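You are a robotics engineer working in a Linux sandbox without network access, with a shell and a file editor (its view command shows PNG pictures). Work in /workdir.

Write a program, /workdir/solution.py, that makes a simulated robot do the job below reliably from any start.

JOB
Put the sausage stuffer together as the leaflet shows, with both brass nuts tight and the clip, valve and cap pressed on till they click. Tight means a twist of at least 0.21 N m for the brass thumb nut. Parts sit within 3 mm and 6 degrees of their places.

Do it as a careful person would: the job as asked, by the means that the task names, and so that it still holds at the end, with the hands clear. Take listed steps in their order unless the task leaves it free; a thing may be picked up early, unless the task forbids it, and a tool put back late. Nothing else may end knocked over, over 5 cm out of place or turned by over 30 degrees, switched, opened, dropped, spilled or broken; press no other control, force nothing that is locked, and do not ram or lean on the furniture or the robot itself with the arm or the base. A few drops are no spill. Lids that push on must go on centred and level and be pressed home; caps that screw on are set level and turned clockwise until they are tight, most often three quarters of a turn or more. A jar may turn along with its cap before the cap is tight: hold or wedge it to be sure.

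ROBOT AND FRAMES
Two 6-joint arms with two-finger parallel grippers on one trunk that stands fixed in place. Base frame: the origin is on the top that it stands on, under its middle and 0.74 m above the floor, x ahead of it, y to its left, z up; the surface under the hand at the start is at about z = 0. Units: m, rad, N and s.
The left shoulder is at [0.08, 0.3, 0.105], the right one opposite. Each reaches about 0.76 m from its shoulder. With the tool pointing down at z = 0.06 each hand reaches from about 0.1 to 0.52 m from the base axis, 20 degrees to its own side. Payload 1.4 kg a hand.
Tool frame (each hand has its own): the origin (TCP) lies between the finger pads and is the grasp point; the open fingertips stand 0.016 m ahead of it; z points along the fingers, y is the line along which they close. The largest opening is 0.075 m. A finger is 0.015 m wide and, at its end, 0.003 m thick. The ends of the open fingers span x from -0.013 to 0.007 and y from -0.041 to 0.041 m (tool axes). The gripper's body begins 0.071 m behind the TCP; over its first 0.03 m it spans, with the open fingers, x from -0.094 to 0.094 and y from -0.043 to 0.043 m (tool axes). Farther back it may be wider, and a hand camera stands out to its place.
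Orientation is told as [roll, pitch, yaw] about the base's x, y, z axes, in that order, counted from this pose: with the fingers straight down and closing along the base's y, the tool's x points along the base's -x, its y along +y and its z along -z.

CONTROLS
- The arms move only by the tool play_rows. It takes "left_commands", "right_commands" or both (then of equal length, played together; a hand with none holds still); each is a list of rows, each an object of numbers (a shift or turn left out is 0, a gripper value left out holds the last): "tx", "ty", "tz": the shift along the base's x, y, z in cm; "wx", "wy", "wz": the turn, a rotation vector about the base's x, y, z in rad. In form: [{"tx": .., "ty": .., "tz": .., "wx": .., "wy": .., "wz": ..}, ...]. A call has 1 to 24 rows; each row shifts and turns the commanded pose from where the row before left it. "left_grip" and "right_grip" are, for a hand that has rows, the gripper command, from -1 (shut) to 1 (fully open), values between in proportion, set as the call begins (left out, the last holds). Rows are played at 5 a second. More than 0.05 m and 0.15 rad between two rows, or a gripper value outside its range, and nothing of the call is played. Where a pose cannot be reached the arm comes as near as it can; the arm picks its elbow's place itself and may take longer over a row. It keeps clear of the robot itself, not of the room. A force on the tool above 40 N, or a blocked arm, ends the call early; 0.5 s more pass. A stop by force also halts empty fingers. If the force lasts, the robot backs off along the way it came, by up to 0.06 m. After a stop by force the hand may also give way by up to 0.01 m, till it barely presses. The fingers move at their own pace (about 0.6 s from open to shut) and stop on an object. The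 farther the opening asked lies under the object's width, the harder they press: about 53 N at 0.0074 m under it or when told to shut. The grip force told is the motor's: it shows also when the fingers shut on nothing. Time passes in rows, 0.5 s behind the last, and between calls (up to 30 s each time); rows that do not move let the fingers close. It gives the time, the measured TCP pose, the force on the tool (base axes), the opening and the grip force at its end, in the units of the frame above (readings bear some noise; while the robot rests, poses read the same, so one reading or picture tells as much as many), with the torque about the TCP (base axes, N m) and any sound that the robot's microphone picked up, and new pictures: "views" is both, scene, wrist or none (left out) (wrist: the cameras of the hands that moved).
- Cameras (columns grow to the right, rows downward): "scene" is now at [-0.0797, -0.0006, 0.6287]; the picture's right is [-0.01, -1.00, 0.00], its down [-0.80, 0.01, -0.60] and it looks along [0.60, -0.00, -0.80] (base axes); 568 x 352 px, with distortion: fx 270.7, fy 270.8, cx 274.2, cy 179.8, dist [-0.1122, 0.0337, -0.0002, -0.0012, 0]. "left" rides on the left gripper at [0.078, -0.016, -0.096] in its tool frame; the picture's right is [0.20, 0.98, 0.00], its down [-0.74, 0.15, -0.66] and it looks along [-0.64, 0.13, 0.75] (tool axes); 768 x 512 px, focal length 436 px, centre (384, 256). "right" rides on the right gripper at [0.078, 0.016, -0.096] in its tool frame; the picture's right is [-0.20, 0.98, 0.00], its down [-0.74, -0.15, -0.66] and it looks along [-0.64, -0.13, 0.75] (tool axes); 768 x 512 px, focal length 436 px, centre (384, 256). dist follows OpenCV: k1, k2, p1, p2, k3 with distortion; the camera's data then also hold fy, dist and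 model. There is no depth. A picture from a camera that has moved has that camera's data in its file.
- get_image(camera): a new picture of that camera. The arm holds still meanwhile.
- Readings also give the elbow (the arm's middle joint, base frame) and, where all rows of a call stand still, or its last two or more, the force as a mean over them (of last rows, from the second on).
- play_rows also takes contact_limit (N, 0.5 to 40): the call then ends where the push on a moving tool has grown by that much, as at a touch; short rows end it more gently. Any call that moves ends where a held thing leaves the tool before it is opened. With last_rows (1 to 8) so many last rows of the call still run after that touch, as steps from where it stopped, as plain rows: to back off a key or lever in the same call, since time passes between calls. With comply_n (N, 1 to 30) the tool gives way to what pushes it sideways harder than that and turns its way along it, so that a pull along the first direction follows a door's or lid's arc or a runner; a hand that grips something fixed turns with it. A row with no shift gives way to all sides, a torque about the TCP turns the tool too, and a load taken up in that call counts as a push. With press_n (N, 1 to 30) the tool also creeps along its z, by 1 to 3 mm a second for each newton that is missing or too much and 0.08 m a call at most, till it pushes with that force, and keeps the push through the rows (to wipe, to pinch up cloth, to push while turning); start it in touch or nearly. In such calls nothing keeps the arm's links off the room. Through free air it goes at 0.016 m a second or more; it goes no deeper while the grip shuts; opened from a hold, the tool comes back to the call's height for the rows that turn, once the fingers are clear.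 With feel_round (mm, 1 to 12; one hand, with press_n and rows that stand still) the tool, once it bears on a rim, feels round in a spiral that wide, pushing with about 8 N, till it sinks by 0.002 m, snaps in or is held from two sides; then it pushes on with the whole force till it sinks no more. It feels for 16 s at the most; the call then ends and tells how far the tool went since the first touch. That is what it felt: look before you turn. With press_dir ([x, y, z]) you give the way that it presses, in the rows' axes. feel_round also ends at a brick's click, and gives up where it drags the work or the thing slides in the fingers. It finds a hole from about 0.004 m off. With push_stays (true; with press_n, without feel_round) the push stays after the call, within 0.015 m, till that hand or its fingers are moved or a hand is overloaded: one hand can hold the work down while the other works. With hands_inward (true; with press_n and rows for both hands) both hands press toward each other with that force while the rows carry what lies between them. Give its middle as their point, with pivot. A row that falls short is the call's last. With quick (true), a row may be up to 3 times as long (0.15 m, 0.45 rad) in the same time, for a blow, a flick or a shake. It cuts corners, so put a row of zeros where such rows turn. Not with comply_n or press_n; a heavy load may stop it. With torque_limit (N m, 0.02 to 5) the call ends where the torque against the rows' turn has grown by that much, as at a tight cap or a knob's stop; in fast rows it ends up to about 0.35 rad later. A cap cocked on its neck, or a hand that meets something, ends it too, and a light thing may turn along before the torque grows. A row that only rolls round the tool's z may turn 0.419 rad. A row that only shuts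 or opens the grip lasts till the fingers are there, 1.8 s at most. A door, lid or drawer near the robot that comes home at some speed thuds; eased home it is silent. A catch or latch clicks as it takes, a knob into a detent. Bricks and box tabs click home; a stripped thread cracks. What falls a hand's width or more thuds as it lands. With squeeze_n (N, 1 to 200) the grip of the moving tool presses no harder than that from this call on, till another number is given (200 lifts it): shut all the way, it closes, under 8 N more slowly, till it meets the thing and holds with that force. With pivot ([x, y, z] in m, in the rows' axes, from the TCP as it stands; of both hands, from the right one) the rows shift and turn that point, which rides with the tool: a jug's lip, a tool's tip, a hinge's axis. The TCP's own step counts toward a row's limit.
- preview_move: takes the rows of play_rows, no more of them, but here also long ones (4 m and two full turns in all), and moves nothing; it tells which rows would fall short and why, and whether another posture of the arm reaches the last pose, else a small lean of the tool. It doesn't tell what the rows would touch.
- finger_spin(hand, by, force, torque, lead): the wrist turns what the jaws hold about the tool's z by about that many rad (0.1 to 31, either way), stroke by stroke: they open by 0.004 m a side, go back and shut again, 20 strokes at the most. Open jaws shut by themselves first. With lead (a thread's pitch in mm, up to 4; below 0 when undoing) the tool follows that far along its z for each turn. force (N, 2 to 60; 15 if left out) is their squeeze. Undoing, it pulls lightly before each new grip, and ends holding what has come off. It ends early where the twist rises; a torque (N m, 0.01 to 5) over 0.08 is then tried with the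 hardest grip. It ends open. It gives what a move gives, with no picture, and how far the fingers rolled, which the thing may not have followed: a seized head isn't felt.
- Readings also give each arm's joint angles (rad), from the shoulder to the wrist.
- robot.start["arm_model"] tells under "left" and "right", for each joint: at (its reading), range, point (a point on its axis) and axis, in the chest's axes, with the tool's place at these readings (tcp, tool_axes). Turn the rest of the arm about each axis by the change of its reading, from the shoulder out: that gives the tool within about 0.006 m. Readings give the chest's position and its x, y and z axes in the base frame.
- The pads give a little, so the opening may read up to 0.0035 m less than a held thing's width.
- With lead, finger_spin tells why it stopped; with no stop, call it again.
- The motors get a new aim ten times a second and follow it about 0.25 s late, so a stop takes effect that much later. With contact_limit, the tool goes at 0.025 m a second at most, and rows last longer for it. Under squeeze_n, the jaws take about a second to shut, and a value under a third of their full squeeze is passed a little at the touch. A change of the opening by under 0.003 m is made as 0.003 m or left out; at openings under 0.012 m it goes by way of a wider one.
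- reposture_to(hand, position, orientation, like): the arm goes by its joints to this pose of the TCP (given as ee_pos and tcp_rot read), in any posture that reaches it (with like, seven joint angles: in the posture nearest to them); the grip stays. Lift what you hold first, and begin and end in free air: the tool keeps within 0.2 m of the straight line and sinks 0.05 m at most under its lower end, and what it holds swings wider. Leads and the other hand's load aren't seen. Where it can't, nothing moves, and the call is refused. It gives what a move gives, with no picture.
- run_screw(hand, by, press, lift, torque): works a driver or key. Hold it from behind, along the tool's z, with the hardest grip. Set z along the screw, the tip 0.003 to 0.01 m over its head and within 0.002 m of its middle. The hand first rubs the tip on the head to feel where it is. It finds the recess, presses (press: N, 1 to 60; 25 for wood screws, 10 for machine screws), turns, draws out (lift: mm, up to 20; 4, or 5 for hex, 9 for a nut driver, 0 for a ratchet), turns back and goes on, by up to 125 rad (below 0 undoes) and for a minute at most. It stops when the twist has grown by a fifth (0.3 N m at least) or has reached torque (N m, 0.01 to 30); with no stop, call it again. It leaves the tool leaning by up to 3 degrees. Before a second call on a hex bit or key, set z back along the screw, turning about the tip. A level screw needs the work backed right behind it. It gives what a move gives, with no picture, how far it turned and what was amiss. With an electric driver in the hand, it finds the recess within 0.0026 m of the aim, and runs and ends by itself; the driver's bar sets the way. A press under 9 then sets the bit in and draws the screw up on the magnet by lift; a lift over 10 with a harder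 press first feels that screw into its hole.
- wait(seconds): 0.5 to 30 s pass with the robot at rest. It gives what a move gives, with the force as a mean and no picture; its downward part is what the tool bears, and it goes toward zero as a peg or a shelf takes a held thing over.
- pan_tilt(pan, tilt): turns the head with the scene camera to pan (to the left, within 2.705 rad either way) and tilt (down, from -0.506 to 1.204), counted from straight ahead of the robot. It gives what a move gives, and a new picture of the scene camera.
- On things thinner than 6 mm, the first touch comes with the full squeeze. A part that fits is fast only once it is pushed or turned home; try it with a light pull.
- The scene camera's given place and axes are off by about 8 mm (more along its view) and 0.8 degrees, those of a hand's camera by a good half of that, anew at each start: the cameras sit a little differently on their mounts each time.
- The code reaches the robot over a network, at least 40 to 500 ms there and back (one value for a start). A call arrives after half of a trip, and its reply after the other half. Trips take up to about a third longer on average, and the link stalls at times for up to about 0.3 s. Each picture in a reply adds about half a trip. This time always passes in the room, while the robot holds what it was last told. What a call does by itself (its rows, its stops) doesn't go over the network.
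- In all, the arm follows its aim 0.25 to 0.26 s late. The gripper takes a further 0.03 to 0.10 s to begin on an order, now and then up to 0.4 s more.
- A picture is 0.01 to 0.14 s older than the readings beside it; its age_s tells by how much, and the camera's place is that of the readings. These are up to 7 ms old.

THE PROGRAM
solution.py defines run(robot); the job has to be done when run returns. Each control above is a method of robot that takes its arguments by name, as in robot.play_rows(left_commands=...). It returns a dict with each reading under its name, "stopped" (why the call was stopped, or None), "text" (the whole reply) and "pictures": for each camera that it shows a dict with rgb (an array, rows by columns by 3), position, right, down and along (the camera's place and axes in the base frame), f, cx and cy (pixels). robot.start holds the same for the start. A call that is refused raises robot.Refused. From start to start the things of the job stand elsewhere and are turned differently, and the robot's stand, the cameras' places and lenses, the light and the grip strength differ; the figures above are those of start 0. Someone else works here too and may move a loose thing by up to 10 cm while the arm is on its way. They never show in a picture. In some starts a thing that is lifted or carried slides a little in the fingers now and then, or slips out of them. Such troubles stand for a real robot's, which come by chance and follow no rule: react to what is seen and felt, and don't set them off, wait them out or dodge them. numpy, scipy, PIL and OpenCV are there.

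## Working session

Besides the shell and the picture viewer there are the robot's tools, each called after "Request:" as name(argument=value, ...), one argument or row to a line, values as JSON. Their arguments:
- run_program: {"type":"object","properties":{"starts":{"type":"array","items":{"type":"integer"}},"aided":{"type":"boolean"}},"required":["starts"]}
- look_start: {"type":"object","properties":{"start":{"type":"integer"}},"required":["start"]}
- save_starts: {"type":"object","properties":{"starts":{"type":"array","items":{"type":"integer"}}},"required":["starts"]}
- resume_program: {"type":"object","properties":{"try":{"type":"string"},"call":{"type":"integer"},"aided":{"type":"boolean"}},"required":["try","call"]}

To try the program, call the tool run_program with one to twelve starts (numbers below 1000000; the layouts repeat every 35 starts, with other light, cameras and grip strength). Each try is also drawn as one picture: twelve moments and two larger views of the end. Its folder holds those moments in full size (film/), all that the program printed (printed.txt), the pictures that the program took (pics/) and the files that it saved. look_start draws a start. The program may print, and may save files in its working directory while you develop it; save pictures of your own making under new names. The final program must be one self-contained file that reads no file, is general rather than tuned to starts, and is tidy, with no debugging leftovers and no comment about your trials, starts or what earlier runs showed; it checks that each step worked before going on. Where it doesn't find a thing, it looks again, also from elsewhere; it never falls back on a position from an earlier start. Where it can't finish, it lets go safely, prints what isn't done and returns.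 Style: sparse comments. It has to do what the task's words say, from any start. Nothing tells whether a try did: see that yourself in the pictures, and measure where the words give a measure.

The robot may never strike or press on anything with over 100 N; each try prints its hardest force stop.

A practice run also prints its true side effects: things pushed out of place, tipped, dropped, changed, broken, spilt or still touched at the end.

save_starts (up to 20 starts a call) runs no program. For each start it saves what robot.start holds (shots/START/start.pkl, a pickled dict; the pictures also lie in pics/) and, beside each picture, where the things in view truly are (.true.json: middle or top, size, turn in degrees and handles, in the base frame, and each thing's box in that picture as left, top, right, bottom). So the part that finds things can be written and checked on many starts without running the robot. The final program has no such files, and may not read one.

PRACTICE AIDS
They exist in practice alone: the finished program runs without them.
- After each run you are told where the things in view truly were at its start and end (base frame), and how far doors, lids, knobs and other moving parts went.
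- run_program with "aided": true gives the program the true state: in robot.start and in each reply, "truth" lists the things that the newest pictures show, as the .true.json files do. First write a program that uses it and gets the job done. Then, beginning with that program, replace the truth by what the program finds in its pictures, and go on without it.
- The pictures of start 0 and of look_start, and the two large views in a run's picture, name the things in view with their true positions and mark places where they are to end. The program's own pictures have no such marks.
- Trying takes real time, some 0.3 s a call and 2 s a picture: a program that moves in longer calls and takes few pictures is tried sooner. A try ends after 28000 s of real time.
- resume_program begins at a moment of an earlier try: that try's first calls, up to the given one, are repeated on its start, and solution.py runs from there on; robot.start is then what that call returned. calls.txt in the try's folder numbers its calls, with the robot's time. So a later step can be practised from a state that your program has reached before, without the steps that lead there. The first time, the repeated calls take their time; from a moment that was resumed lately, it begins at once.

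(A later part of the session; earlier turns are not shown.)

Request:
run_program(
  starts=[491,494,495,497,499,500,502,512,513,514,515,520],
)

```text
start 491: the program ran to its end; ended at 2390 s after 1295 calls; force stops 0; side effects: none; picture: runs/049_start491/film.png
truly, at the start (base frame, m): stuffer frame middle [0.414, 0.062, 0.086], turned -85.0 degrees; drip pan middle [0.587, 0.326, 0.007], turned 42.0 degrees; filled barrel middle [0.466, 0.231, 0.048], turned -95.0 degrees; stuffing horn middle [0.263, 0.274, 0.012], turned -125.0 degrees; piston middle [0.164, 0.119, 0.018], turned -39.0 degrees; gear yoke middle [0.196, -0.159, 0.023], turned 34.0 degrees; toothed rod middle [0.438, -0.12, 0.075], turned -90.0 degrees; crank middle [0.281, -0.315, 0.01], turned -68.0 degrees; horn clip middle [0.433, 0.352, 0.009], turned -28.0 degrees; air valve middle [0.351, -0.122, 0.007], turned 109.0 degrees; brass thumb nut middle [0.544, -0.247, 0.009], turned 35.0 degrees; brass thumb nut middle [0.389, -0.255, 0.012], turned 126.0 degrees; rod cap middle [0.357, -0.329, 0.011], turned 79.0 degrees; parts board middle [0.438, -0.225, 0.017], turned -90.0 degrees; drying arm middle [0.398, -0.497, 0.019], turned -90.0 degrees; drying arm middle [0.438, -0.497, 0.019], turned -90.0 degrees
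truly, at the end (base frame, m): stuffer frame middle [0.414, 0.062, 0.086], turned -85.0 degrees; drip pan middle [0.344, 0.057, 0.022], turned -85.0 degrees; filled barrel middle [0.452, 0.065, 0.063], turned -86.0 degrees; stuffing horn middle [0.371, 0.059, 0.037], turned -85.0 degrees; piston middle [0.458, 0.066, 0.106], turned -87.0 degrees; gear yoke middle [0.436, 0.064, 0.168], turned -85.0 degrees; toothed rod middle [0.458, 0.066, 0.165], turned -100.0 degrees; crank middle [0.387, 0.009, 0.17], turned -85.0 degrees; horn clip middle [0.411, 0.062, 0.056], turned -85.0 degrees; air valve middle [0.46, 0.042, 0.111], turned -170.0 degrees; brass thumb nut middle [0.452, 0.136, 0.164], turned -37.0 degrees; brass thumb nut middle [0.465, -0.003, 0.164], turned -160.0 degrees; rod cap middle [0.458, 0.066, 0.23], turned 86.0 degrees; drying arm middle [0.318, -0.497, 0.019], turned -90.0 degrees; drying arm middle [0.278, -0.497, 0.019], turned -90.0 degrees; drying arm middle [0.358, -0.497, 0.019], turned -90.0 degrees

start 494: the program ran to its end; ended at 2566 s after 1287 calls; force stops 0; side effects: none; picture: runs/049_start494/film.png
truly, at the start (base frame, m): stuffer frame middle [0.392, -0.001, 0.086], turned -94.0 degrees; drip pan middle [0.15, 0.009, 0.007], turned 165.0 degrees; filled barrel middle [0.289, 0.162, 0.048], turned -76.0 degrees; stuffing horn middle [0.294, 0.276, 0.012], turned -83.0 degrees; piston middle [0.457, 0.228, 0.018], turned -133.0 degrees; gear yoke middle [0.221, -0.245, 0.023], turned 11.0 degrees; toothed rod middle [0.478, -0.172, 0.075], turned -93.0 degrees; crank middle [0.234, -0.389, 0.01], turned -52.0 degrees; horn clip middle [0.342, 0.364, 0.009], turned -17.0 degrees; air valve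 middle [0.237, -0.014, 0.007], turned -128.0 degrees; brass thumb nut middle [0.389, -0.192, 0.009], turned -144.0 degrees; brass thumb nut middle [0.435, -0.328, 0.019], turned -169.0 degrees; rod cap middle [0.389, -0.136, 0.011], turned 74.0 degrees; parts board middle [0.472, -0.277, 0.017], turned -93.0 degrees; broccoli rabe bundle middle [0.393, 0.505, 0.026], turned 50.0 degrees; drying arm middle [0.398, -0.547, 0.019], turned -90.0 degrees
truly, at the end (base frame, m): stuffer frame middle [0.392, -0.001, 0.086], turned -94.0 degrees; drip pan middle [0.321, 0.003, 0.022], turned 86.0 degrees; filled barrel middle [0.43, -0.004, 0.063], turned -96.0 degrees; stuffing horn middle [0.349, 0.003, 0.037], turned -95.0 degrees; piston middle [0.437, -0.005, 0.106], turned -95.0 degrees; gear yoke middle [0.415, -0.002, 0.168], turned -94.0 degrees; toothed rod middle [0.438, -0.004, 0.165], turned -48.0 degrees; crank middle [0.358, -0.049, 0.17], turned -94.0 degrees; horn clip middle [0.389, 0.0, 0.056], turned -95.0 degrees; air valve middle [0.434, -0.029, 0.112], turned -169.0 degrees; brass thumb nut middle [0.442, 0.066, 0.164], turned -133.0 degrees; brass thumb nut middle [0.432, -0.074, 0.164], turned -164.0 degrees; rod cap middle [0.439, -0.004, 0.23], turned 16.0 degrees; broccoli rabe bundle middle [0.323, 0.505, 0.026], turned -20.0 degrees; broccoli rabe bundle middle [0.253, 0.505, 0.026], turned -90.0 degrees; broccoli rabe bundle middle [0.393, 0.505, 0.026], turned 50.0 degrees

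start 495: the program ran to its end; ended at 2209 s after 1124 calls; force stops 0; side effects: none; picture: runs/049_start495/film.png
truly, at the start (base frame, m): stuffer frame middle [0.39, -0.047, 0.086], turned -90.0 degrees; drip pan middle [0.126, -0.08, 0.007], turned 173.0 degrees; filled barrel middle [0.469, 0.15, 0.048], turned -73.0 degrees; stuffing horn middle [0.208, 0.207, 0.012], turned -57.0 degrees; piston middle [0.405, 0.268, 0.018], turned -160.0 degrees; gear yoke middle [0.228, -0.24, 0.023], turned 156.0 degrees; toothed rod middle [0.438, -0.22, 0.075], turned -90.0 degrees; crank middle [0.329, -0.385, 0.01], turned 3.0 degrees; horn clip middle [0.204, 0.047, 0.009], turned 18.0 degrees; air valve middle [0.456, -0.349, 0.017], turned 125.0 degrees; brass thumb nut middle [0.535, -0.259, 0.009], turned 178.0 degrees; brass thumb nut middle [0.603, -0.351, 0.009], turned 6.0 degrees; rod cap middle [0.357, -0.231, 0.011], turned 12.0 degrees; parts board middle [0.438, -0.325, 0.017], turned -90.0 degrees; broccoli rabe bundle middle [0.393, 0.455, 0.026], turned 50.0 degrees; broccoli rabe bundle middle [0.323, 0.455, 0.026], turned -20.0 degrees
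truly, at the end (base frame, m): stuffer frame middle [0.39, -0.047, 0.086], turned -90.0 degrees; drip pan middle [0.32, -0.046, 0.022], turned -91.0 degrees; filled barrel middle [0.429, -0.047, 0.063], turned -89.0 degrees; stuffing horn middle [0.347, -0.048, 0.037], turned -89.0 degrees; piston middle [0.435, -0.048, 0.106], turned -86.0 degrees; gear yoke middle [0.412, -0.048, 0.168], turned -90.0 degrees; toothed rod middle [0.435, -0.047, 0.165], turned -79.0 degrees; crank middle [0.359, -0.099, 0.17], turned -90.0 degrees; horn clip middle [0.387, -0.048, 0.056], turned 91.0 degrees; air valve middle [0.437, -0.072, 0.111], turned -156.0 degrees; brass thumb nut middle [0.436, 0.023, 0.164], turned 115.0 degrees; brass thumb nut middle [0.434, -0.117, 0.164], turned -8.0 degrees; rod cap middle [0.435, -0.047, 0.23], turned 88.0 degrees; broccoli rabe bundle middle [0.323, 0.455, 0.026], turned -20.0 degrees; broccoli rabe bundle middle [0.253, 0.455, 0.026], turned -90.0 degrees; broccoli rabe bundle middle [0.393, 0.455, 0.026], turned 50.0 degrees

start 497: the program ran to its end; ended at 2900 s after 1395 calls; force stops 0; side effects: none; picture: runs/049_start497/film.png
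truly, at the start (base frame, m): stuffer frame middle [0.355, 0.04, 0.086], turned -89.0 degrees; drip pan middle [0.447, 0.432, 0.007], turned -35.0 degrees; filled barrel middle [0.37, 0.215, 0.048], turned -103.0 degrees; stuffing horn middle [0.399, 0.345, 0.012], turned -73.0 degrees; piston middle [0.157, 0.311, 0.018], turned -91.0 degrees; gear yoke middle [0.202, -0.179, 0.023], turned 167.0 degrees; toothed rod middle [0.454, -0.112, 0.075], turned -89.0 degrees; crank middle [0.289, -0.34, 0.01], turned 60.0 degrees; horn clip middle [0.253, 0.245, 0.009], turned -37.0 degrees; air valve middle [0.504, -0.229, 0.01], turned 65.0 degrees; brass thumb nut middle [0.561, -0.221, 0.009], turned -25.0 degrees; brass thumb nut middle [0.338, -0.225, 0.009], turned 8.0 degrees; rod cap middle [0.368, -0.149, 0.011], turned -148.0 degrees; parts board middle [0.456, -0.217, 0.017], turned -89.0 degrees; drying arm middle [0.398, -0.497, 0.019], turned -90.0 degrees; drying arm middle [0.438, -0.497, 0.019], turned -90.0 degrees
truly, at the end (base frame, m): stuffer frame middle [0.355, 0.04, 0.086], turned -89.0 degrees; drip pan middle [0.285, 0.038, 0.022], turned -89.0 degrees; filled barrel middle [0.394, 0.04, 0.063], turned -89.0 degrees; stuffing horn middle [0.312, 0.039, 0.037], turned -89.0 degrees; piston middle [0.4, 0.041, 0.106], turned -88.0 degrees; gear yoke middle [0.377, 0.041, 0.168], turned -89.0 degrees; toothed rod middle [0.4, 0.041, 0.165], turned -61.0 degrees; crank middle [0.325, -0.011, 0.17], turned -89.0 degrees; horn clip middle [0.352, 0.039, 0.056], turned 92.0 degrees; air valve middle [0.401, 0.016, 0.111], turned -41.0 degrees; brass thumb nut middle [0.398, 0.111, 0.164], turned -42.0 degrees; brass thumb nut middle [0.401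, -0.029, 0.164], turned -24.0 degrees; rod cap middle [0.4, 0.041, 0.23], turned 177.0 degrees; drying arm middle [0.278, -0.497, 0.019], turned -90.0 degrees; drying arm middle [0.318, -0.497, 0.019], turned -90.0 degrees; drying arm middle [0.358, -0.497, 0.019], turned -90.0 degrees

start 499: the program ran to its end; ended at 1964 s after 1169 calls; force stops 0; side effects: none; picture: runs/049_start499/film.png
truly, at the start (base frame, m): stuffer frame middle [0.401, -0.036, 0.086], turned -91.0 degrees; drip pan middle [0.155, 0.016, 0.007], turned 147.0 degrees; filled barrel middle [0.463, 0.134, 0.048], turned -108.0 degrees; stuffing horn middle [0.393, 0.282, 0.012], turned -57.0 degrees; piston middle [0.617, 0.2, 0.018], turned 6.0 degrees; gear yoke middle [0.211, -0.249, 0.023], turned -82.0 degrees; toothed rod middle [0.433, -0.264, 0.075], turned -91.0 degrees; crank middle [0.322, -0.415, 0.01], turned -71.0 degrees; horn clip middle [0.169, 0.233, 0.009], turned -3.0 degrees; air valve middle [0.365, -0.179, 0.007], turned -93.0 degrees; brass thumb nut middle [0.522, -0.358, 0.009], turned 83.0 degrees; brass thumb nut middle [0.628, -0.397, 0.009], turned -165.0 degrees; rod cap middle [0.506, -0.286, 0.011], turned -112.0 degrees; parts board middle [0.43, -0.369, 0.017], turned -92.0 degrees; broccoli rabe bundle middle [0.393, 0.455, 0.026], turned 50.0 degrees; broccoli rabe bundle middle [0.323, 0.455, 0.026], turned -20.0 degrees
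truly, at the end (base frame, m): stuffer frame middle [0.401, -0.036, 0.086], turned -91.0 degrees; drip pan middle [0.332, -0.036, 0.022], turned -91.0 degrees; filled barrel middle [0.44, -0.037, 0.063], turned -90.0 degrees; stuffing horn middle [0.359, -0.036, 0.037], turned -90.0 degrees; piston middle [0.447, -0.037, 0.106], turned -88.0 degrees; gear yoke middle [0.423, -0.037, 0.168], turned -90.0 degrees; toothed rod middle [0.447, -0.037, 0.165], turned -27.0 degrees; crank middle [0.369, -0.088, 0.17], turned -90.0 degrees; horn clip middle [0.399, -0.036, 0.056], turned -90.0 degrees; brass thumb nut middle [0.447, 0.033, 0.164], turned 64.0 degrees; brass thumb nut middle [0.445, -0.107, 0.164], turned -165.0 degrees; rod cap middle [0.447, -0.037, 0.23], turned -13.0 degrees; broccoli rabe bundle middle [0.323, 0.455, 0.026], turned -20.0 degrees; broccoli rabe bundle middle [0.253, 0.455, 0.026], turned -90.0 degrees; broccoli rabe bundle middle [0.393, 0.455, 0.026], turned 50.0 degrees; browned sausage middle [0.323, 0.565, 0.025], turned -94.0 degrees

start 500: the program ran to its end; ended at 2156 s after 1134 calls; force stops 0; side effects: none; picture: runs/049_start500/film.png
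truly, at the start (base frame, m): stuffer frame middle [0.378, -0.05, 0.086], turned -90.0 degrees; drip pan middle [0.118, 0.016, 0.007], turned -167.0 degrees; filled barrel middle [0.322, 0.117, 0.048], turned 35.0 degrees; stuffing horn middle [0.31, 0.226, 0.012], turned -104.0 degrees; piston middle [0.448, 0.278, 0.018], turned -79.0 degrees; gear yoke middle [0.279, -0.282, 0.023], turned 86.0 degrees; toothed rod middle [0.443, -0.226, 0.075], turned -90.0 degrees; horn clip middle [0.423, 0.19, 0.009], turned 3.0 degrees; air valve middle [0.364, -0.343, 0.007], turned 21.0 degrees; brass thumb nut middle [0.559, -0.473, 0.009], turned 123.0 degrees; brass thumb nut middle [0.512, -0.158, 0.009], turned -90.0 degrees; rod cap middle [0.43, -0.167, 0.011], turned 147.0 degrees; parts board middle [0.443, -0.331, 0.017], turned -90.0 degrees; broccoli rabe bundle middle [0.393, 0.455, 0.026], turned 50.0 degrees; broccoli rabe bundle middle [0.323, 0.455, 0.026], turned -20.0 degrees; serving board middle [0.323, 0.525, 0.006], turned -90.0 degrees
truly, at the end (base frame, m): stuffer frame middle [0.378, -0.05, 0.086], turned -90.0 degrees; drip pan middle [0.309, -0.051, 0.022], turned -90.0 degrees; filled barrel middle [0.416, -0.049, 0.063], turned -90.0 degrees; stuffing horn middle [0.335, -0.049, 0.037], turned -90.0 degrees; piston middle [0.423, -0.05, 0.106], turned -89.0 degrees; gear yoke middle [0.4, -0.05, 0.168], turned -90.0 degrees; toothed rod middle [0.423, -0.05, 0.165], turned -25.0 degrees; crank middle [0.346, -0.101, 0.17], turned -90.0 degrees; horn clip middle [0.375, -0.049, 0.056], turned 90.0 degrees; air valve middle [0.423, -0.074, 0.112], turned -132.0 degrees; brass thumb nut middle [0.423, -0.12, 0.164], turned 107.0 degrees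; brass thumb nut middle [0.423, 0.02, 0.164], turned -122.0 degrees; rod cap middle [0.423, -0.05, 0.23], turned 169.0 degrees; broccoli rabe bundle middle [0.323, 0.455, 0.026], turned -20.0 degrees; broccoli rabe bundle middle [0.253, 0.455, 0.026], turned -90.0 degrees; broccoli rabe bundle middle [0.393, 0.455, 0.026], turned 50.0 degrees

start 502: the program ran to its end; ended at 1870 s after 1131 calls; force stops 0; side effects: none; picture: runs/049_start502/film.png
truly, at the start (base frame, m): stuffer frame middle [0.345, 0.057, 0.086], turned -89.0 degrees; drip pan middle [0.388, 0.44, 0.007], turned -89.0 degrees; filled barrel middle [0.425, 0.221, 0.048], turned -92.0 degrees; stuffing horn middle [0.271, 0.289, 0.012], turned -89.0 degrees; piston middle [0.481, 0.39, 0.018], turned -8.0 degrees; gear yoke middle [0.286, -0.17, 0.023], turned -19.0 degrees; toothed rod middle [0.444, -0.099, 0.075], turned -83.0 degrees; crank middle [0.207, -0.305, 0.01], turned 164.0 degrees; horn clip middle [0.315, 0.374, 0.009], turned 25.0 degrees; air valve middle [0.377, -0.269, 0.007], turned -173.0 degrees; brass thumb nut middle [0.322, -0.311, 0.009], turned 77.0 degrees; brass thumb nut middle [0.451, -0.192, 0.019], turned -19.0 degrees; rod cap middle [0.491, -0.253, 0.021], turned 58.0 degrees; parts board middle [0.457, -0.203, 0.017], turned -83.0 degrees; drying arm middle [0.398, -0.497, 0.019], turned -90.0 degrees; drying arm middle [0.438, -0.497, 0.019], turned -90.0 degrees
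truly, at the end (base frame, m): stuffer frame middle [0.345, 0.057, 0.086], turned -89.0 degrees; drip pan middle [0.274, 0.056, 0.022], turned -89.0 degrees; filled barrel middle [0.383, 0.057, 0.063], turned -90.0 degrees; stuffing horn middle [0.302, 0.057, 0.037], turned -90.0 degrees; piston middle [0.389, 0.057, 0.106], turned -89.0 degrees; gear yoke middle [0.366, 0.057, 0.168], turned -89.0 degrees; toothed rod middle [0.389, 0.057, 0.165], turned -61.0 degrees; crank middle [0.314, 0.005, 0.17], turned -89.0 degrees; horn clip middle [0.342, 0.057, 0.056], turned 90.0 degrees; air valve middle [0.39, 0.032, 0.111], turned 175.0 degrees; brass thumb nut middle [0.391, -0.012, 0.164], turned 73.0 degrees; brass thumb nut middle [0.388, 0.128, 0.164], turned -15.0 degrees; rod cap middle [0.389, 0.057, 0.23], turned 149.0 degrees; drying arm middle [0.278, -0.497, 0.019], turned -90.0 degrees; drying arm middle [0.318, -0.497, 0.019], turned -90.0 degrees; drying arm middle [0.358, -0.497, 0.019], turned -90.0 degrees

start 512: the program ran to its end; ended at 2582 s after 1200 calls; force stops 0; side effects: none; picture: runs/049_start512/film.png
truly, at the start (base frame, m): stuffer frame middle [0.413, 0.257, 0.086], turned -93.0 degrees; drip pan middle [0.454, 0.53, 0.007], turned -45.0 degrees; filled barrel middle [0.566, 0.562, 0.048], turned -171.0 degrees; stuffing horn middle [0.328, 0.402, 0.012], turned -72.0 degrees; piston middle [0.137, 0.491, 0.018], turned 178.0 degrees; gear yoke middle [0.172, 0.113, 0.023], turned -15.0 degrees; toothed rod middle [0.438, 0.08, 0.075], turned -90.0 degrees; crank middle [0.179, -0.06, 0.01], turned -175.0 degrees; horn clip middle [0.241, 0.299, 0.009], turned -66.0 degrees; air valve middle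 [0.465, 0.129, 0.007], turned 42.0 degrees; brass thumb nut middle [0.338, 0.002, 0.009], turned -145.0 degrees; brass thumb nut middle [0.302, -0.124, 0.009], turned -28.0 degrees; rod cap middle [0.563, -0.01, 0.011], turned -130.0 degrees; drying arm middle [0.398, -0.297, 0.019], turned -90.0 degrees; drying arm middle [0.438, -0.297, 0.019], turned -90.0 degrees; drying arm middle [0.358, -0.297, 0.019], turned -90.0 degrees
truly, at the end (base frame, m): stuffer frame middle [0.413, 0.257, 0.086], turned -93.0 degrees; drip pan middle [0.343, 0.261, 0.022], turned -93.0 degrees; filled barrel middle [0.654, 0.56, 0.048], turned -156.0 degrees; stuffing horn middle [0.328, 0.402, 0.012], turned -72.0 degrees; gear yoke middle [0.172, 0.113, 0.023], turned -15.0 degrees; toothed rod middle [0.438, 0.08, 0.075], turned -90.0 degrees; crank middle [0.179, -0.06, 0.01], turned -175.0 degrees; horn clip middle [0.241, 0.299, 0.009], turned -66.0 degrees; air valve middle [0.465, 0.129, 0.007], turned 42.0 degrees; brass thumb nut middle [0.338, 0.002, 0.009], turned -145.0 degrees; brass thumb nut middle [0.302, -0.124, 0.009], turned -28.0 degrees; rod cap middle [0.563, -0.01, 0.011], turned -130.0 degrees; rack beam middle [0.378, -0.423, 0.013], turned -90.0 degrees; drying arm middle [0.318, -0.297, 0.019], turned -90.0 degrees; drying arm middle [0.278, -0.297, 0.019], turned -90.0 degrees; drying arm middle [0.358, -0.297, 0.019], turned -90.0 degrees
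Not done, as there is no way to take the barrel: barrel, horn, clip, piston, valve, yoke, first nut, second nut, rod, cap, crank

start 513: the program ran to its end; ended at 2336 s after 1295 calls; force stops 0; side effects: none; picture: runs/049_start513/film.png
truly, at the start (base frame, m): stuffer frame middle [0.378, 0.05, 0.086], turned -90.0 degrees; drip pan middle [0.197, 0.244, 0.007], turned 4.0 degrees; filled barrel middle [0.462, 0.223, 0.048], turned 98.0 degrees; stuffing horn middle [0.315, 0.265, 0.012], turned -70.0 degrees; piston middle [0.506, 0.389, 0.018], turned -129.0 degrees; gear yoke middle [0.192, -0.133, 0.023], turned -96.0 degrees; toothed rod middle [0.424, -0.166, 0.075], turned -91.0 degrees; crank middle [0.264, -0.31, 0.01], turned 158.0 degrees; horn clip middle [0.228, 0.173, 0.009], turned -123.0 degrees; air valve middle [0.511, 0.112, 0.007], turned -136.0 degrees; brass thumb nut middle [0.501, -0.216, 0.009], turned -120.0 degrees; brass thumb nut middle [0.408, -0.203, 0.019], turned -50.0 degrees; rod cap middle [0.557, -0.353, 0.011], turned 93.0 degrees; parts board middle [0.423, -0.271, 0.017], turned -91.0 degrees; drying arm middle [0.398, -0.497, 0.019], turned -90.0 degrees; drying arm middle [0.438, -0.497, 0.019], turned -90.0 degrees
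truly, at the end (base frame, m): stuffer frame middle [0.378, 0.05, 0.086], turned -90.0 degrees; drip pan middle [0.308, 0.05, 0.022], turned 89.0 degrees; filled barrel middle [0.417, 0.05, 0.063], turned -90.0 degrees; stuffing horn middle [0.335, 0.05, 0.037], turned -90.0 degrees; piston middle [0.423, 0.051, 0.106], turned -89.0 degrees; gear yoke middle [0.401, 0.051, 0.168], turned -90.0 degrees; toothed rod middle [0.423, 0.051, 0.165], turned -101.0 degrees; crank middle [0.347, 0.0, 0.17], turned -90.0 degrees; horn clip middle [0.375, 0.05, 0.056], turned -89.0 degrees; air valve middle [0.424, 0.026, 0.111], turned 53.0 degrees; brass thumb nut middle [0.423, -0.02, 0.164], turned -154.0 degrees; brass thumb nut middle [0.423, 0.12, 0.164], turned -138.0 degrees; rod cap middle [0.423, 0.051, 0.23], turned -122.0 degrees; drying arm middle [0.278, -0.497, 0.019], turned -90.0 degrees; drying arm middle [0.318, -0.497, 0.019], turned -90.0 degrees; drying arm middle [0.358, -0.497, 0.019], turned -90.0 degrees

start 514: the program ran to its end; ended at 7621 s after 3978 calls; force stops 0; side effects: none; picture: runs/049_start514/film.png
truly, at the start (base frame, m): stuffer frame middle [0.338, 0.142, 0.086], turned -93.0 degrees; drip pan middle [0.122, 0.423, 0.007], turned 170.0 degrees; filled barrel middle [0.358, 0.327, 0.048], turned -140.0 degrees; stuffing horn middle [0.232, 0.37, 0.012], turned -115.0 degrees; piston middle [0.567, 0.486, 0.018], turned 84.0 degrees; gear yoke middle [0.279, -0.079, 0.023], turned 52.0 degrees; toothed rod middle [0.438, -0.02, 0.075], turned -90.0 degrees; crank middle [0.232, -0.249, 0.01], turned 71.0 degrees; horn clip middle [0.201, 0.503, 0.009], turned 162.0 degrees; air valve middle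 [0.489, -0.132, 0.007], turned -10.0 degrees; brass thumb nut middle [0.449, -0.244, 0.019], turned -23.0 degrees; brass thumb nut middle [0.356, -0.228, 0.009], turned -75.0 degrees; rod cap middle [0.532, -0.153, 0.011], turned -76.0 degrees; drying arm middle [0.398, -0.397, 0.019], turned -90.0 degrees; drying arm middle [0.438, -0.397, 0.019], turned -90.0 degrees; drying arm middle [0.358, -0.397, 0.019], turned -90.0 degrees
truly, at the end (base frame, m): stuffer frame middle [0.338, 0.142, 0.086], turned -93.0 degrees; drip pan middle [0.269, 0.146, 0.022], turned 87.0 degrees; filled barrel middle [0.377, 0.14, 0.063], turned -94.0 degrees; stuffing horn middle [0.296, 0.145, 0.037], turned -93.0 degrees; piston middle [0.384, 0.14, 0.106], turned -91.0 degrees; gear yoke middle [0.36, 0.141, 0.168], turned -93.0 degrees; toothed rod middle [0.383, 0.14, 0.165], turned -130.0 degrees; crank middle [0.284, -0.062, 0.026], turned 174.0 degrees; horn clip middle [0.335, 0.143, 0.056], turned 87.0 degrees; air valve middle [0.383, 0.116, 0.111], turned -143.0 degrees; brass thumb nut middle [0.379, 0.069, 0.164], turned -21.0 degrees; brass thumb nut middle [0.387, 0.209, 0.164], turned -110.0 degrees; rod cap middle [0.382, 0.14, 0.23], turned 58.0 degrees; drying arm middle [0.278, -0.397, 0.019], turned -90.0 degrees; broccoli rabe bundle middle [0.323, 0.655, 0.026], turned -20.0 degrees; broccoli rabe bundle middle [0.253, 0.655, 0.026], turned -90.0 degrees
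Not done, as there is no free path: crank
The hands could not be cleared, as there is no free path

start 515: the program ran to its end; ended at 2407 s after 1182 calls; force stops 0; side effects: none; picture: runs/049_start515/film.png
truly, at the start (base frame, m): stuffer frame middle [0.381, 0.058, 0.086], turned -96.0 degrees; drip pan middle [0.199, 0.116, 0.007], turned -46.0 degrees; filled barrel middle [0.354, 0.411, 0.048], turned -13.0 degrees; stuffing horn middle [0.334, 0.234, 0.012], turned -107.0 degrees; piston middle [0.585, 0.37, 0.018], turned 133.0 degrees; gear yoke middle [0.228, -0.183, 0.023], turned 21.0 degrees; toothed rod middle [0.438, -0.12, 0.075], turned -90.0 degrees; crank middle [0.216, -0.345, 0.01], turned -22.0 degrees; horn clip middle [0.453, 0.254, 0.009], turned -161.0 degrees; air valve middle [0.395, -0.346, 0.007], turned 86.0 degrees; brass thumb nut middle [0.448, -0.35, 0.019], turned 137.0 degrees; brass thumb nut middle [0.512, -0.228, 0.009], turned -173.0 degrees; rod cap middle [0.229, -0.077, 0.011], turned -13.0 degrees; parts board middle [0.438, -0.225, 0.017], turned -90.0 degrees; drying arm middle [0.398, -0.497, 0.019], turned -90.0 degrees; drying arm middle [0.438, -0.497, 0.019], turned -90.0 degrees
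truly, at the end (base frame, m): stuffer frame middle [0.381, 0.058, 0.086], turned -96.0 degrees; drip pan middle [0.311, 0.066, 0.022], turned -96.0 degrees; filled barrel middle [0.42, 0.053, 0.063], turned -95.0 degrees; stuffing horn middle [0.339, 0.061, 0.037], turned -95.0 degrees; piston middle [0.426, 0.053, 0.106], turned -95.0 degrees; gear yoke middle [0.403, 0.055, 0.168], turned -96.0 degrees; toothed rod middle [0.426, 0.053, 0.165], turned -130.0 degrees; crank middle [0.344, 0.011, 0.17], turned -96.0 degrees; horn clip middle [0.378, 0.057, 0.056], turned -95.0 degrees; brass thumb nut middle [0.418, -0.017, 0.164], turned 106.0 degrees; brass thumb nut middle [0.433, 0.122, 0.164], turned -167.0 degrees; rod cap middle [0.426, 0.053, 0.23], turned 60.0 degrees; drying arm middle [0.278, -0.497, 0.019], turned -90.0 degrees; drying arm middle [0.318, -0.497, 0.019], turned -90.0 degrees; drying arm middle [0.358, -0.497, 0.019], turned -90.0 degrees; broccoli rabe bundle middle [0.323, 0.555, 0.026], turned -20.0 degrees

start 520: the program ran to its end; ended at 2764 s after 1722 calls; force stops 0; side effects: none; picture: runs/049_start520/film.png
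truly, at the start (base frame, m): stuffer frame middle [0.368, 0.14, 0.086], turned -81.0 degrees; drip pan middle [0.078, 0.444, 0.007], turned 57.0 degrees; filled barrel middle [0.379, 0.309, 0.048], turned -178.0 degrees; piston middle [0.499, 0.452, 0.018], turned -61.0 degrees; gear yoke middle [0.264, -0.065, 0.023], turned 9.0 degrees; toothed rod middle [0.42, -0.044, 0.075], turned -85.0 degrees; crank middle [0.225, -0.208, 0.01], turned 12.0 degrees; horn clip middle [0.298, 0.357, 0.009], turned -124.0 degrees; air valve middle [0.415, -0.216, 0.017], turned -6.0 degrees; brass thumb nut middle [0.532, -0.12, 0.009], turned -150.0 degrees; brass thumb nut middle [0.462, -0.189, 0.019], turned -74.0 degrees; rod cap middle [0.351, -0.166, 0.011], turned 103.0 degrees; drying arm middle [0.398, -0.397, 0.019], turned -90.0 degrees; drying arm middle [0.438, -0.397, 0.019], turned -90.0 degrees; drying arm middle [0.358, -0.397, 0.019], turned -90.0 degrees; dowel rest middle [0.378, -0.397, 0.009], turned -90.0 degrees
truly, at the end (base frame, m): stuffer frame middle [0.368, 0.14, 0.086], turned -81.0 degrees; drip pan middle [0.299, 0.128, 0.022], turned -81.0 degrees; filled barrel middle [0.406, 0.145, 0.063], turned -81.0 degrees; stuffing horn middle [0.326, 0.132, 0.037], turned -80.0 degrees; piston middle [0.412, 0.147, 0.106], turned -80.0 degrees; gear yoke middle [0.389, 0.143, 0.168], turned -81.0 degrees; toothed rod middle [0.412, 0.147, 0.165], turned -99.0 degrees; crank middle [0.344, 0.084, 0.17], turned -81.0 degrees; horn clip middle [0.365, 0.138, 0.056], turned -81.0 degrees; air valve middle [0.416, 0.122, 0.111], turned -176.0 degrees; brass thumb nut middle [0.401, 0.216, 0.164], turned 166.0 degrees; brass thumb nut middle [0.424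, 0.078, 0.164], turned -143.0 degrees; rod cap middle [0.412, 0.147, 0.23], turned 177.0 degrees; drying arm middle [0.318, -0.397, 0.019], turned -90.0 degrees; drying arm middle [0.278, -0.397, 0.019], turned -90.0 degrees; drying arm middle [0.358, -0.397, 0.019], turned -90.0 degrees
```

```bash
cd /workdir; ls -la --time-style=full-iso runs/049_start514 | head -5; cat src/j_plan.py
```

```text
total 1776
drwxr-xr-x   4 agent agent    4096 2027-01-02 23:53:39.137683660 +0000 .
drwxr-xr-x 189 agent agent    4096 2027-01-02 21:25:56.925359753 +0000 ..
-rw-r--r--   1 agent agent   97688 1970-01-01 00:00:00.000000000 +0000 calls.txt
drwxr-xr-x   2 agent agent    4096 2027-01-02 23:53:38.837683649 +0000 film


# ---------------------------------------------------------------- planning paths, views and grasps

CRUISING_GAP, LEAST_GAP = 0.014, 0.0012
APPROACH, NEAR = 0.075, 0.028
NARROW, RELEASE = 0.007, 0.003
STOPOVER, DEAD_END = 2.5, 25
PAD_CORNERS = np.array([(-9, -14), (7, 15.5)])
HAND_CORNERS = np.array([(-0.008, 0.016, 1), (0.007, 0.016, 1), (-0.096, -0.048, 1), (-0.098, -0.067, 1),
                         (0.092, -0.086, 1)])

Hold = collections.namedtuple('Hold', 'arm tool site turn')
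Move = collections.namedtuple('Move', 'body hold stopover')
Grip = collections.namedtuple('Grip', 'poses widths costs')


def backed(T, distance):
    return T @ pose(-distance * EZ)


def detours(arm, ends, count, rng):
    """Joint angles scattered about the straight way between two postures, mostly above it."""
    between = ends[0] + np.clip(rng.uniform(-0.4, 1.4, (count, 1)), 0, 1) * (ends[1] - ends[0])
    scale = rng.uniform(0.05, 1, (count, 1))
    moved = shifted(forward(arm.side, between), scale * rng.normal((0, 0, 0.1), (0.11, 0.11, 0.06), (count, 3)))
    bent = between + scale * (rng.normal(0, 0.2, (count, 6)) / JOINT_WEIGHT ** 0.6 + (0, -0.3, -0.15, 0, 0, 0))
    return np.r_[inverse(arm.side, moved), bent]


def plan_path(world, arm, goal):
    """Tool poses along straight joint moves that keep clear of everything; a lazy roadmap finds the corners."""
    load, ends = arm.load, np.array([arm.angles, inverse(arm.side, goal)])
    within_limits(ends[1])

    def margins(tools):
        return np.c_[world.clearance(arm, tools, arm.width, load), world.altitude(tools, arm.width, load)]

    def between(a, b, step):
        return forward(arm.side, np.linspace(a, b, int(abs((b - a) * JOINT_WEIGHT).max() / step) + 2)[1:])

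    def free(tools):
        leeway = end_margins - 1.5 * MM + 0.2 * norm(tools[:, None, :3, 3] - end_poses[:, :3, 3])[..., None]
        good = (margins(tools) >= np.minimum(leeway.min(1), (CRUISING_GAP, world.floor))).all(1)
        if arm.held and arm.held.kind == 'barrel':
            good &= (tools @ arm.held.local)[:, 2, 2] > np.cos(28 * DEG)
        return good

    end_poses, rng = forward(arm.side, ends), np.random.default_rng(0)
    end_margins, nodes, checked = margins(end_poses), ends, {}
    exits = [exit for d in (0.025, 0.05, 0.09, 0.14) for exit in (shifted(end_poses, d * EZ), backed(end_poses, d))]
    for count in (0, 20, 60, 150, 300):
        extra = detours(arm, ends, count, rng) if count else inverse(arm.side, np.concatenate(exits))
        extra = extra[arm.calibration.room(extra) > 0.04]
        for batch in np.array_split(extra, len(extra) // 50 + 1):
            nodes = np.r_[nodes, batch[free(forward(arm.side, batch))]] if len(batch) else nodes
        lengths = norm((nodes[:, None] - nodes) * JOINT_WEIGHT) + 0.05
        for (i, j), passable in checked.items():
            lengths[i, j] = lengths[j, i] = lengths[i, j] * passable
        for _ in range(40 + count):
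            before = csgraph.dijkstra(lengths ** (1.5 if count > 20 else 1), indices=1, return_predecessors=True)[1]
            route = [0]
            while before[route[-1]] >= 0:
                route.append(before[route[-1]])
            if len(route) == 1:
                break
            for i, j in zip(route, route[1:]):
                if (i, j) not in checked:
                    checked[i, j] = free(between(nodes[i], nodes[j], 0.02)).all()
                if not checked[i, j]:
                    lengths[i, j] = lengths[j, i] = 0
                    break
            else:
                legs = [between(nodes[i], nodes[j], 0.035 if arm.held else 0.05) for i, j in zip(route, route[1:])]
                return [T for leg in legs for T in (*leg, leg[-1])][:-1]
    raise Trouble('there is no free path')


def reach_cost(arm, tools, lenience=0):
    """A cost for being near a joint's limit at any of the poses along the last but two axis."""
    room = arm.calibration.room(inverse(arm.side, tools)).min(-1)
    return np.where(room > 0.045 - 0.035 * lenience, np.maximum(1 - room / 0.25, 0) ** 2 * 2.5, np.inf)


def gap_cost(gap, lenience=0):
    return np.where(gap > LEAST_GAP - 2 * MM * lenience, np.maximum(1 - gap / (6 * MM), 0) ** 2 * 4, np.inf)


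def clutter_cost(world, tools, opening):
    return np.clip(-np.minimum(*(world.altitude(backed(tools, d), opening) for d in (0, 0.03))) / 0.003, 0, 8)


def mishap_cost(world, tools):
    """A cost for tool poses like those at which something went wrong before."""
    cost = np.zeros(len(tools))
    for T in world.mishaps:
        apart = norm(tools[:, :3, 3] - T[:3, 3]) / 0.03, norm((tools[:, :3, :3] - T[:3, :3]).reshape(-1, 9)) / 0.6
        cost += 2 * np.exp(-apart[0] ** 2 - apart[1] ** 2)
    return cost


def plan_view(world, arm, marks, distance, unlike=(), subject=None, others=None, berth=0.04):
    """A tool pose whose camera shows the marks, from a direction unlike the given ones."""
    middle = marks.mean(0)
    heading = np.arctan2(*(middle - shoulder(arm.side))[1::-1])
    grid = np.array(list(itertools.product(
        np.arange(-100, 101, 25), np.arange(-20, 81, 16), (-35, 0, 35), (-0.35, 0, 0.35), (1, 1.25, 1.5))))
    R = rz(heading) @ rx(grid[:, 2] * DEG) @ ry(-grid[:, 1] * DEG) @ rz(grid[:, 0] * DEG) @ TOOL_DOWN
    rays = unit(np.c_[grid[:, 3], np.full(len(grid), -0.27), np.ones(len(grid))]) @ arm.camera.local[:3, :3].T
    sights = np.einsum('nij,nj->ni', R, rays)
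    tools = pose(middle - sights * distance * grid[:, 4:] - R @ arm.camera.local[:3, 3], R)
    cost = reach_cost(arm, tools[:, None]) + 0.3 * norm((inverse(arm.side, tools) - arm.angles) * JOINT_WEIGHT)
    cost += 1.5 * (grid[:, 4] - 1) + abs(grid[:, 3]) + 2 * (sights[:, 2] + 0.72) ** 2
    for direction in unlike:
        cost += 2.5 * (sights @ unit(direction)) ** 2
    order = np.argsort(cost)[:np.isfinite(cost).sum()]
    best, best_cost = None, np.inf
    for batch in np.split(order, range(60, len(order), 60)):
        if not len(batch) or cost[batch[0]] > best_cost:
            break
        batch = batch[world.altitude(tools[batch], arm.width) > world.floor + 0.01]
        for k in batch[world.clearance(arm, tools[batch], arm.width, others=others, berth=berth) > 0.018]:
            if cost[k] < best_cost:
                camera = tools[k] @ arm.camera.local
                blockers = world.blockers(camera, subject)
                blockers[world.arms.index(arm)] = hand_mesh(arm.gap_mm), inv(arm.camera.local)
                p = apply(inv(camera), marks)
                lost = hidden(p, blockers, 4 * MM) | (abs(p[:, :2]) > p[:, 2:] * (0.82, 0.54)).any(1)
                if lost.mean() < 0.8 and cost[k] + 5 * lost.mean() < best_cost:
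                    best, best_cost = tools[k], cost[k] + 5 * lost.mean()
    return best


class Grasps:
    """All the tool poses, in a part's frame, that pinch it at one of its proper sites, or else its rough ones."""

    def __init__(self, shape, rough):
        poses, details, sites = [], [], []
        leans, offsets = np.arange(-170, 181, 10), list(itertools.product((-5, -1, 3), (5, 9, 12, 14.5, 17)))
        if rough:
            offsets = list(itertools.product((-5, -1, 3), (9, 12)))
        elif shape.mesh.radius < 0.013:
            offsets = list(itertools.product(np.arange(-7, 6, 1.5), np.arange(9, 18, 1.5)))
        for site, flip, lean in itertools.product(shape.rough_sites if rough else shape.sites,
                                                  (1, -1)[:1 + (len(shape.alike) == 1)],
                                                  leans[abs(leans) <= shape.lean]):
            y = flip * np.asarray(site.axis)
            along = unit(np.cross(y, EZ if abs(y[2]) < 0.99 else EX))
            up = np.cross(along, y)
            z = rot(y * lean * DEG) @ -up
            x = np.cross(y, z)
            face = np.array([u * site.half_length * along + v * site.half_height * up
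                             for u in np.linspace(-1, 1, 9) for v in np.linspace(-1, 1, 9)]) @ np.c_[x, z]
            for offset in offsets:
                depth = np.minimum(face + offset - PAD_CORNERS[0], PAD_CORNERS[1] - face - offset).min(1)
                touch = face[depth > 1.5]
                if len(touch) and np.ptp(touch, axis=0).max() > 3:
                    weak = np.maximum(1 - norm(np.ptp(touch, axis=0)) / 14, 0) + np.maximum(1 - depth.max() / 6, 0)
                    cost = site.cost + 2 * weak ** 2 + (0 if rough else min(abs(lean) / 50, 1.7) ** 2)
                    cost += 0.02 * norm(np.subtract(offset, (-1, 6)))
                    poses.append(pose((site.centre - np.c_[x, z] @ offset) * MM, np.c_[x, y, z]))
                    details.append((site.width * MM, cost))
                    sites.append(site)
        poses, details = np.array(poses), np.array(details)
        keep = np.ones(len(poses), bool)
        for width, distance in itertools.product(set(details[:, 0]), (0, 0.012, 0.03)):
            for k in np.array_split(np.flatnonzero(keep & (details[:, 0] == width)), len(poses) // 200 + 1):
                balls = placed_balls(backed(poses[k], distance), hand_balls(round(self.opening(width) / MM)))
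                keep[k] = (shape.distance(balls[..., :3]) - balls[..., 3]).min(1) > 2 * MM
        self.poses, self.widths, self.costs = poses[keep], *details[keep].T
        self.sites = list(itertools.compress(sites, keep))

    @staticmethod
    def opening(width):
        return min(width + 0.014, FULL_OPENING)


@functools.lru_cache()
def grasps_of(shape, rough):
    return Grasps(shape, rough)


class Holds:
    """What it costs to take or leave a part at some poses with each grasp; collisions are checked on demand."""

    def __init__(self, world, arm, body, grasps, parts, rise, picking, ignore=()):
        self.world, self.arm, self.grasps, self.rise, self.picking = world, arm, grasps, rise, picking
        self.lenience = arm.held is body
        self.backs, self.ignore = (0.012, 0.035, APPROACH) if picking else (0.012, 0.04), (body, *ignore)
        upward = np.einsum('pi,hij->phj', parts[:, 2, :3], grasps.poses[:, :3]) + parts[:, None, 2, 3:] * (0, 0, 0, 1)
        lowest = (upward[..., [0, 2, 3]] @ HAND_CORNERS.T).min(-1) - abs(upward[..., 1]) * (grasps.widths / 2 + 0.008)
        rows, columns = np.nonzero((upward[..., 2] < -0.15) & (lowest > LEAST_GAP - 3 * MM * self.lenience))
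        tools, cost = parts[rows] @ grasps.poses[columns], np.full(lowest.shape, np.inf, np.float16)
        stations = np.stack([tools, shifted(tools, rise), backed(tools, self.backs[-1])], 1)
        cost[rows, columns] = (reach_cost(arm, stations, self.lenience) + 0.5 * (1 + upward[rows, columns, 2])
                               + mishap_cost(world, tools))
        self.usable = np.union1d(np.flatnonzero(np.isfinite(cost).any(1)), [0])
        self.parts, self.cost, self.least = parts[self.usable], cost[self.usable], cost.min(0)
        self.checked = np.zeros(self.cost.shape, bool)

    def gaps(self, tools, width, opening):
        stations = [(backed(tools, d), opening) for d in (0, *self.backs)]
        stations += [(shifted(tools, t * self.rise), width) for t in (0.5, 1)]
        gap, parked = np.full(len(tools), FAR), [forward(-self.arm.side, PARKED)]
        credit, taper = (self.world.daring, 12) if self.picking else (0.7 * MM + self.world.daring / 2, 30)
        for poses, jaws in stations:
            left = gap > -2 * MM * self.lenience
            if left.any():
                gap[left] = np.minimum(gap[left], credit + self.world.clearance(
                    self.arm, poses[left], jaws, ignore=self.ignore, others=parked, taper=taper))
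        return gap

    def confirm(self, rows, columns):
        fresh, widths = ~self.checked[rows, columns], self.grasps.widths[columns]
        for width in set(widths[fresh]):
            k = fresh & (widths == width)
            tools = self.parts[rows[k]] @ self.grasps.poses[columns[k]]
            if self.picking:
                cost = gap_cost(self.gaps(tools, width, Grasps.opening(width)))
                tight = cost > 1.5
                cost[tight] = np.minimum(cost[tight], 1.5 + gap_cost(self.gaps(tools[tight], width, width + NARROW)))
            else:
                cost = 1.6 * gap_cost(self.gaps(tools, width, width + RELEASE), self.lenience)
            self.cost[rows[k], columns[k]] += cost + clutter_cost(self.world, tools, width)
        self.checked[rows, columns] = True
        self.least[columns] = self.cost[:, columns].min(0)


def cheapest(*ends):
    """The grasp that costs least at all ends together: its cost, its index and the pose to use at the first end."""
    while True:
        total = ends[0].grasps.costs + sum(end.least for end in ends)
        order = np.argsort(total)[:min(24, np.isfinite(total).sum())]
        if not len(order):
            return np.inf, None, None
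        rows = [end.cost[:, order].argmin(0) for end in ends]
        if all(end.checked[r[0], order[0]] for end, r in zip(ends, rows)):
            return total[order[0]], order[0], ends[0].usable[rows[0][0]]
        for end, r in zip(ends, rows):
            end.confirm(r, order)


def free_spots(world, body):
    """Places on the table that leave room round a part, the roomiest and handiest first."""
    across = world.midline + np.arange(-0.42, 0.43, 0.02)
    spots = np.array(list(itertools.product(np.arange(0.14, 0.53, 0.02), across, [0.01])))
    room = np.min([norm(spots[:, :2] - shoulder(side)[:2]) - 0.11 for side in (1, -1)], 0)
    room = np.minimum(room, ground_value(ndimage.distance_transform_edt(world.relief == 0) * GROUND_CELL, spots) - 0.02)
    for other in world.bodies:
        if other.known and other is not body:
            room = np.minimum(room, cKDTree(apply(other.T, other.shape.cloud)[:, :2]).query(spots[:, :2])[0])
    offsets = body.shape.cloud - body.shape.mesh.centre
    spare, chosen = room - max(norm(offsets @ rest[:2, :3].T).max() for rest in body.shape.rests), []
    for k in np.argsort(0.1 * abs(spots[:, 0] - 0.3) + 0.02 * abs(spots[:, 1]) - np.minimum(spare, 0.05)):
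        if spare[k] > 0.015 and all(norm(spots[k] - c) > 0.075 for c in chosen):
            chosen.append(spots[k])
    return np.array(chosen[:12]).reshape(-1, 3) * (1, 1, 0)


def resting_poses(shape, spots, rests, step=30):
    poses = []
    for rest in rests:
        centred = shifted(rest, apply(rest, shape.mesh.centre) * (-1, -1, 0))
        turns = rz(np.arange(0, 1 if shape.round and abs(rest[2, 2]) > 0.9 else 360, step) * DEG)
        poses += [pose(spot, R) @ centred for spot in spots for R in turns]
    return np.array(poses).reshape(-1, 4, 4)


def best_leg(body, *stations):
    """The cost of the best way to carry a part through some sets of poses, and the hold for it."""
    cost, grasp, row, start = min(((*cheapest(*ends), ends[0]) for ends in zip(*stations)), key=lambda leg: leg[0])
    if grasp is None:
        return np.inf, None
    turn = body.shape.alike[row % len(body.shape.alike)]
    return cost, Hold(start.arm, turn @ start.grasps.poses[grasp], start.grasps.sites[grasp], turn)


def all_alike(body, poses):
    return (poses.reshape(-1, 1, 4, 4) @ body.shape.alike).reshape(-1, 4, 4)


def holds_at(world, body, T, rise, picking, rough=False, ignore=()):
    grasps = grasps_of(body.shape, rough)
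    return [Holds(world, arm, body, grasps, all_alike(body, T), rise, picking, ignore) for arm in world.arms]


def ways_to_leave(body, T):
    """The poses in which a part may be let go to end at a resting pose; a round one settles on its side by itself."""
    if not body.shape.round or abs(T[2, 2]) > 0.9:
        return T[None]
    angles = dict(nut=(0, -10, 10), rod=(0, -15, 15, -30, 30)).get(body.kind, (0, -25, 25))
    poses = [turned(T, angle * DEG * np.cross(T[:3, 2], EZ), apply(T, body.shape.mesh.centre)) for angle in angles]
    return np.array([shifted(P, (1 * MM - apply(P, body.shape.mesh.vertices)[:, 2].min()) * EZ) for P in poses])


def plan_stopover(world, body, picks, seats=None, rival=(np.inf, None), rough=False):
    """The cheapest move to a free place on the table, counting the way on to the seats, unless a rival is cheaper."""
    shape, journeys = body.shape, []
    if STOPOVER + best_leg(body, picks)[0] + (min(best_leg(body, seats)[0], DEAD_END) if seats else 0) >= rival[0]:
        return rival
    for T in resting_poses(shape, free_spots(world, body), shape.rests if shape.round else shape.rests[:1]):
        ways, there = ways_to_leave(body, T), holds_at(world, body, T, 0.03 * EZ, True)
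        leaving = holds_at(world, body, ways, 0.03 * EZ, False, rough) if len(ways) > 1 or rough else there
        journeys.append((ways, (picks, leaving), (there, seats or there)))

    def hope(journey):
        first, second = (min((a.grasps.costs + a.least + b.least).min() for a, b in zip(*leg)) for leg in journey[1:])
        return STOPOVER + first + min(second, DEAD_END)

    (limit, move), hopes = rival, np.array([hope(journey) for journey in journeys])
    for _ in range(25):
        if not len(hopes) or hopes.min() >= limit:
            break
        k = hopes.argmin()
        ways, first, second = journeys[k]
        cost, hold = best_leg(body, *first)
        cost += STOPOVER + min(best_leg(body, *second)[0], DEAD_END)
        if cost < limit:
            limit, move = cost, Move(body, hold, ways)
        hopes = np.array([hope(journey) if old < limit else old for old, journey in zip(hopes, journeys)])
        hopes[k] = np.inf
    return limit, move


def picks_of(world, body, **options):
    return holds_at(world, body, body.T, lift_for(world, body), True, **options)


def plan_clearing(world, body):
    """A move that takes away a neighbour which keeps the fingers from a part."""
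    loose = [other for other in world.known if other.shape.sites and not other.fitted and other is not body]
    loose.sort(key=lambda other: norm(other.middle - body.middle) - other.shape.mesh.radius)
    groups = [group for count in (1, 2) for group in itertools.combinations(loose[:4], count)]
    for group in sorted(groups, key=lambda group: world['rod'] in group):
        for other in group if best_leg(body, picks_of(world, body, ignore=group))[1] else ():
            move = plan_stopover(world, other, picks_of(world, other))[1]
            if move:
                return move
    return None


def plan_move(world, body, seat, rise):
    """The next move toward seating a part: straight there, by way of the table, or clearing away a neighbour."""
    picks, seats = picks_of(world, body), holds_at(world, body, seat, rise, False)
    cost, hold = best_leg(body, picks, seats)
    cost, move = plan_stopover(world, body, picks, seats, (cost, hold and Move(body, hold, None)))
    clearing = None if best_leg(body, picks)[1] else plan_clearing(world, body)
    if body.shape.rough_sites and not clearing:
        move = plan_stopover(world, body, picks_of(world, body, rough=True), seats, (cost, move), rough=True)[1]
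    return clearing or move


def plan_nudge(world, body, seat):
    """The move that takes a part which is part way in by a short way to its seat, if there is one."""
    hold = best_leg(body, holds_at(world, body, body.T, 0 * EZ, True), holds_at(world, body, seat, 0 * EZ, False))[1]
    return hold and Move(body, hold, None)


def lift_for(world, body):
    """How far a part has to go straight up to come free of where it is."""
    heights = np.arange(0.02, 0.11, 0.005)
    gaps = np.full(len(heights), FAR)
    cloud = apply(body.T, body.shape.cloud) + heights[:, None, None] * EZ
    for other in world.bodies:
        if other.known and other is not body and other.kind != 'leaflet':
            gaps = np.minimum(gaps, other.shape.distance(apply(inv(other.T), cloud)).min(1))
    return (heights[np.argmax(gaps > 6 * MM)] + 0.008) * EZ
```

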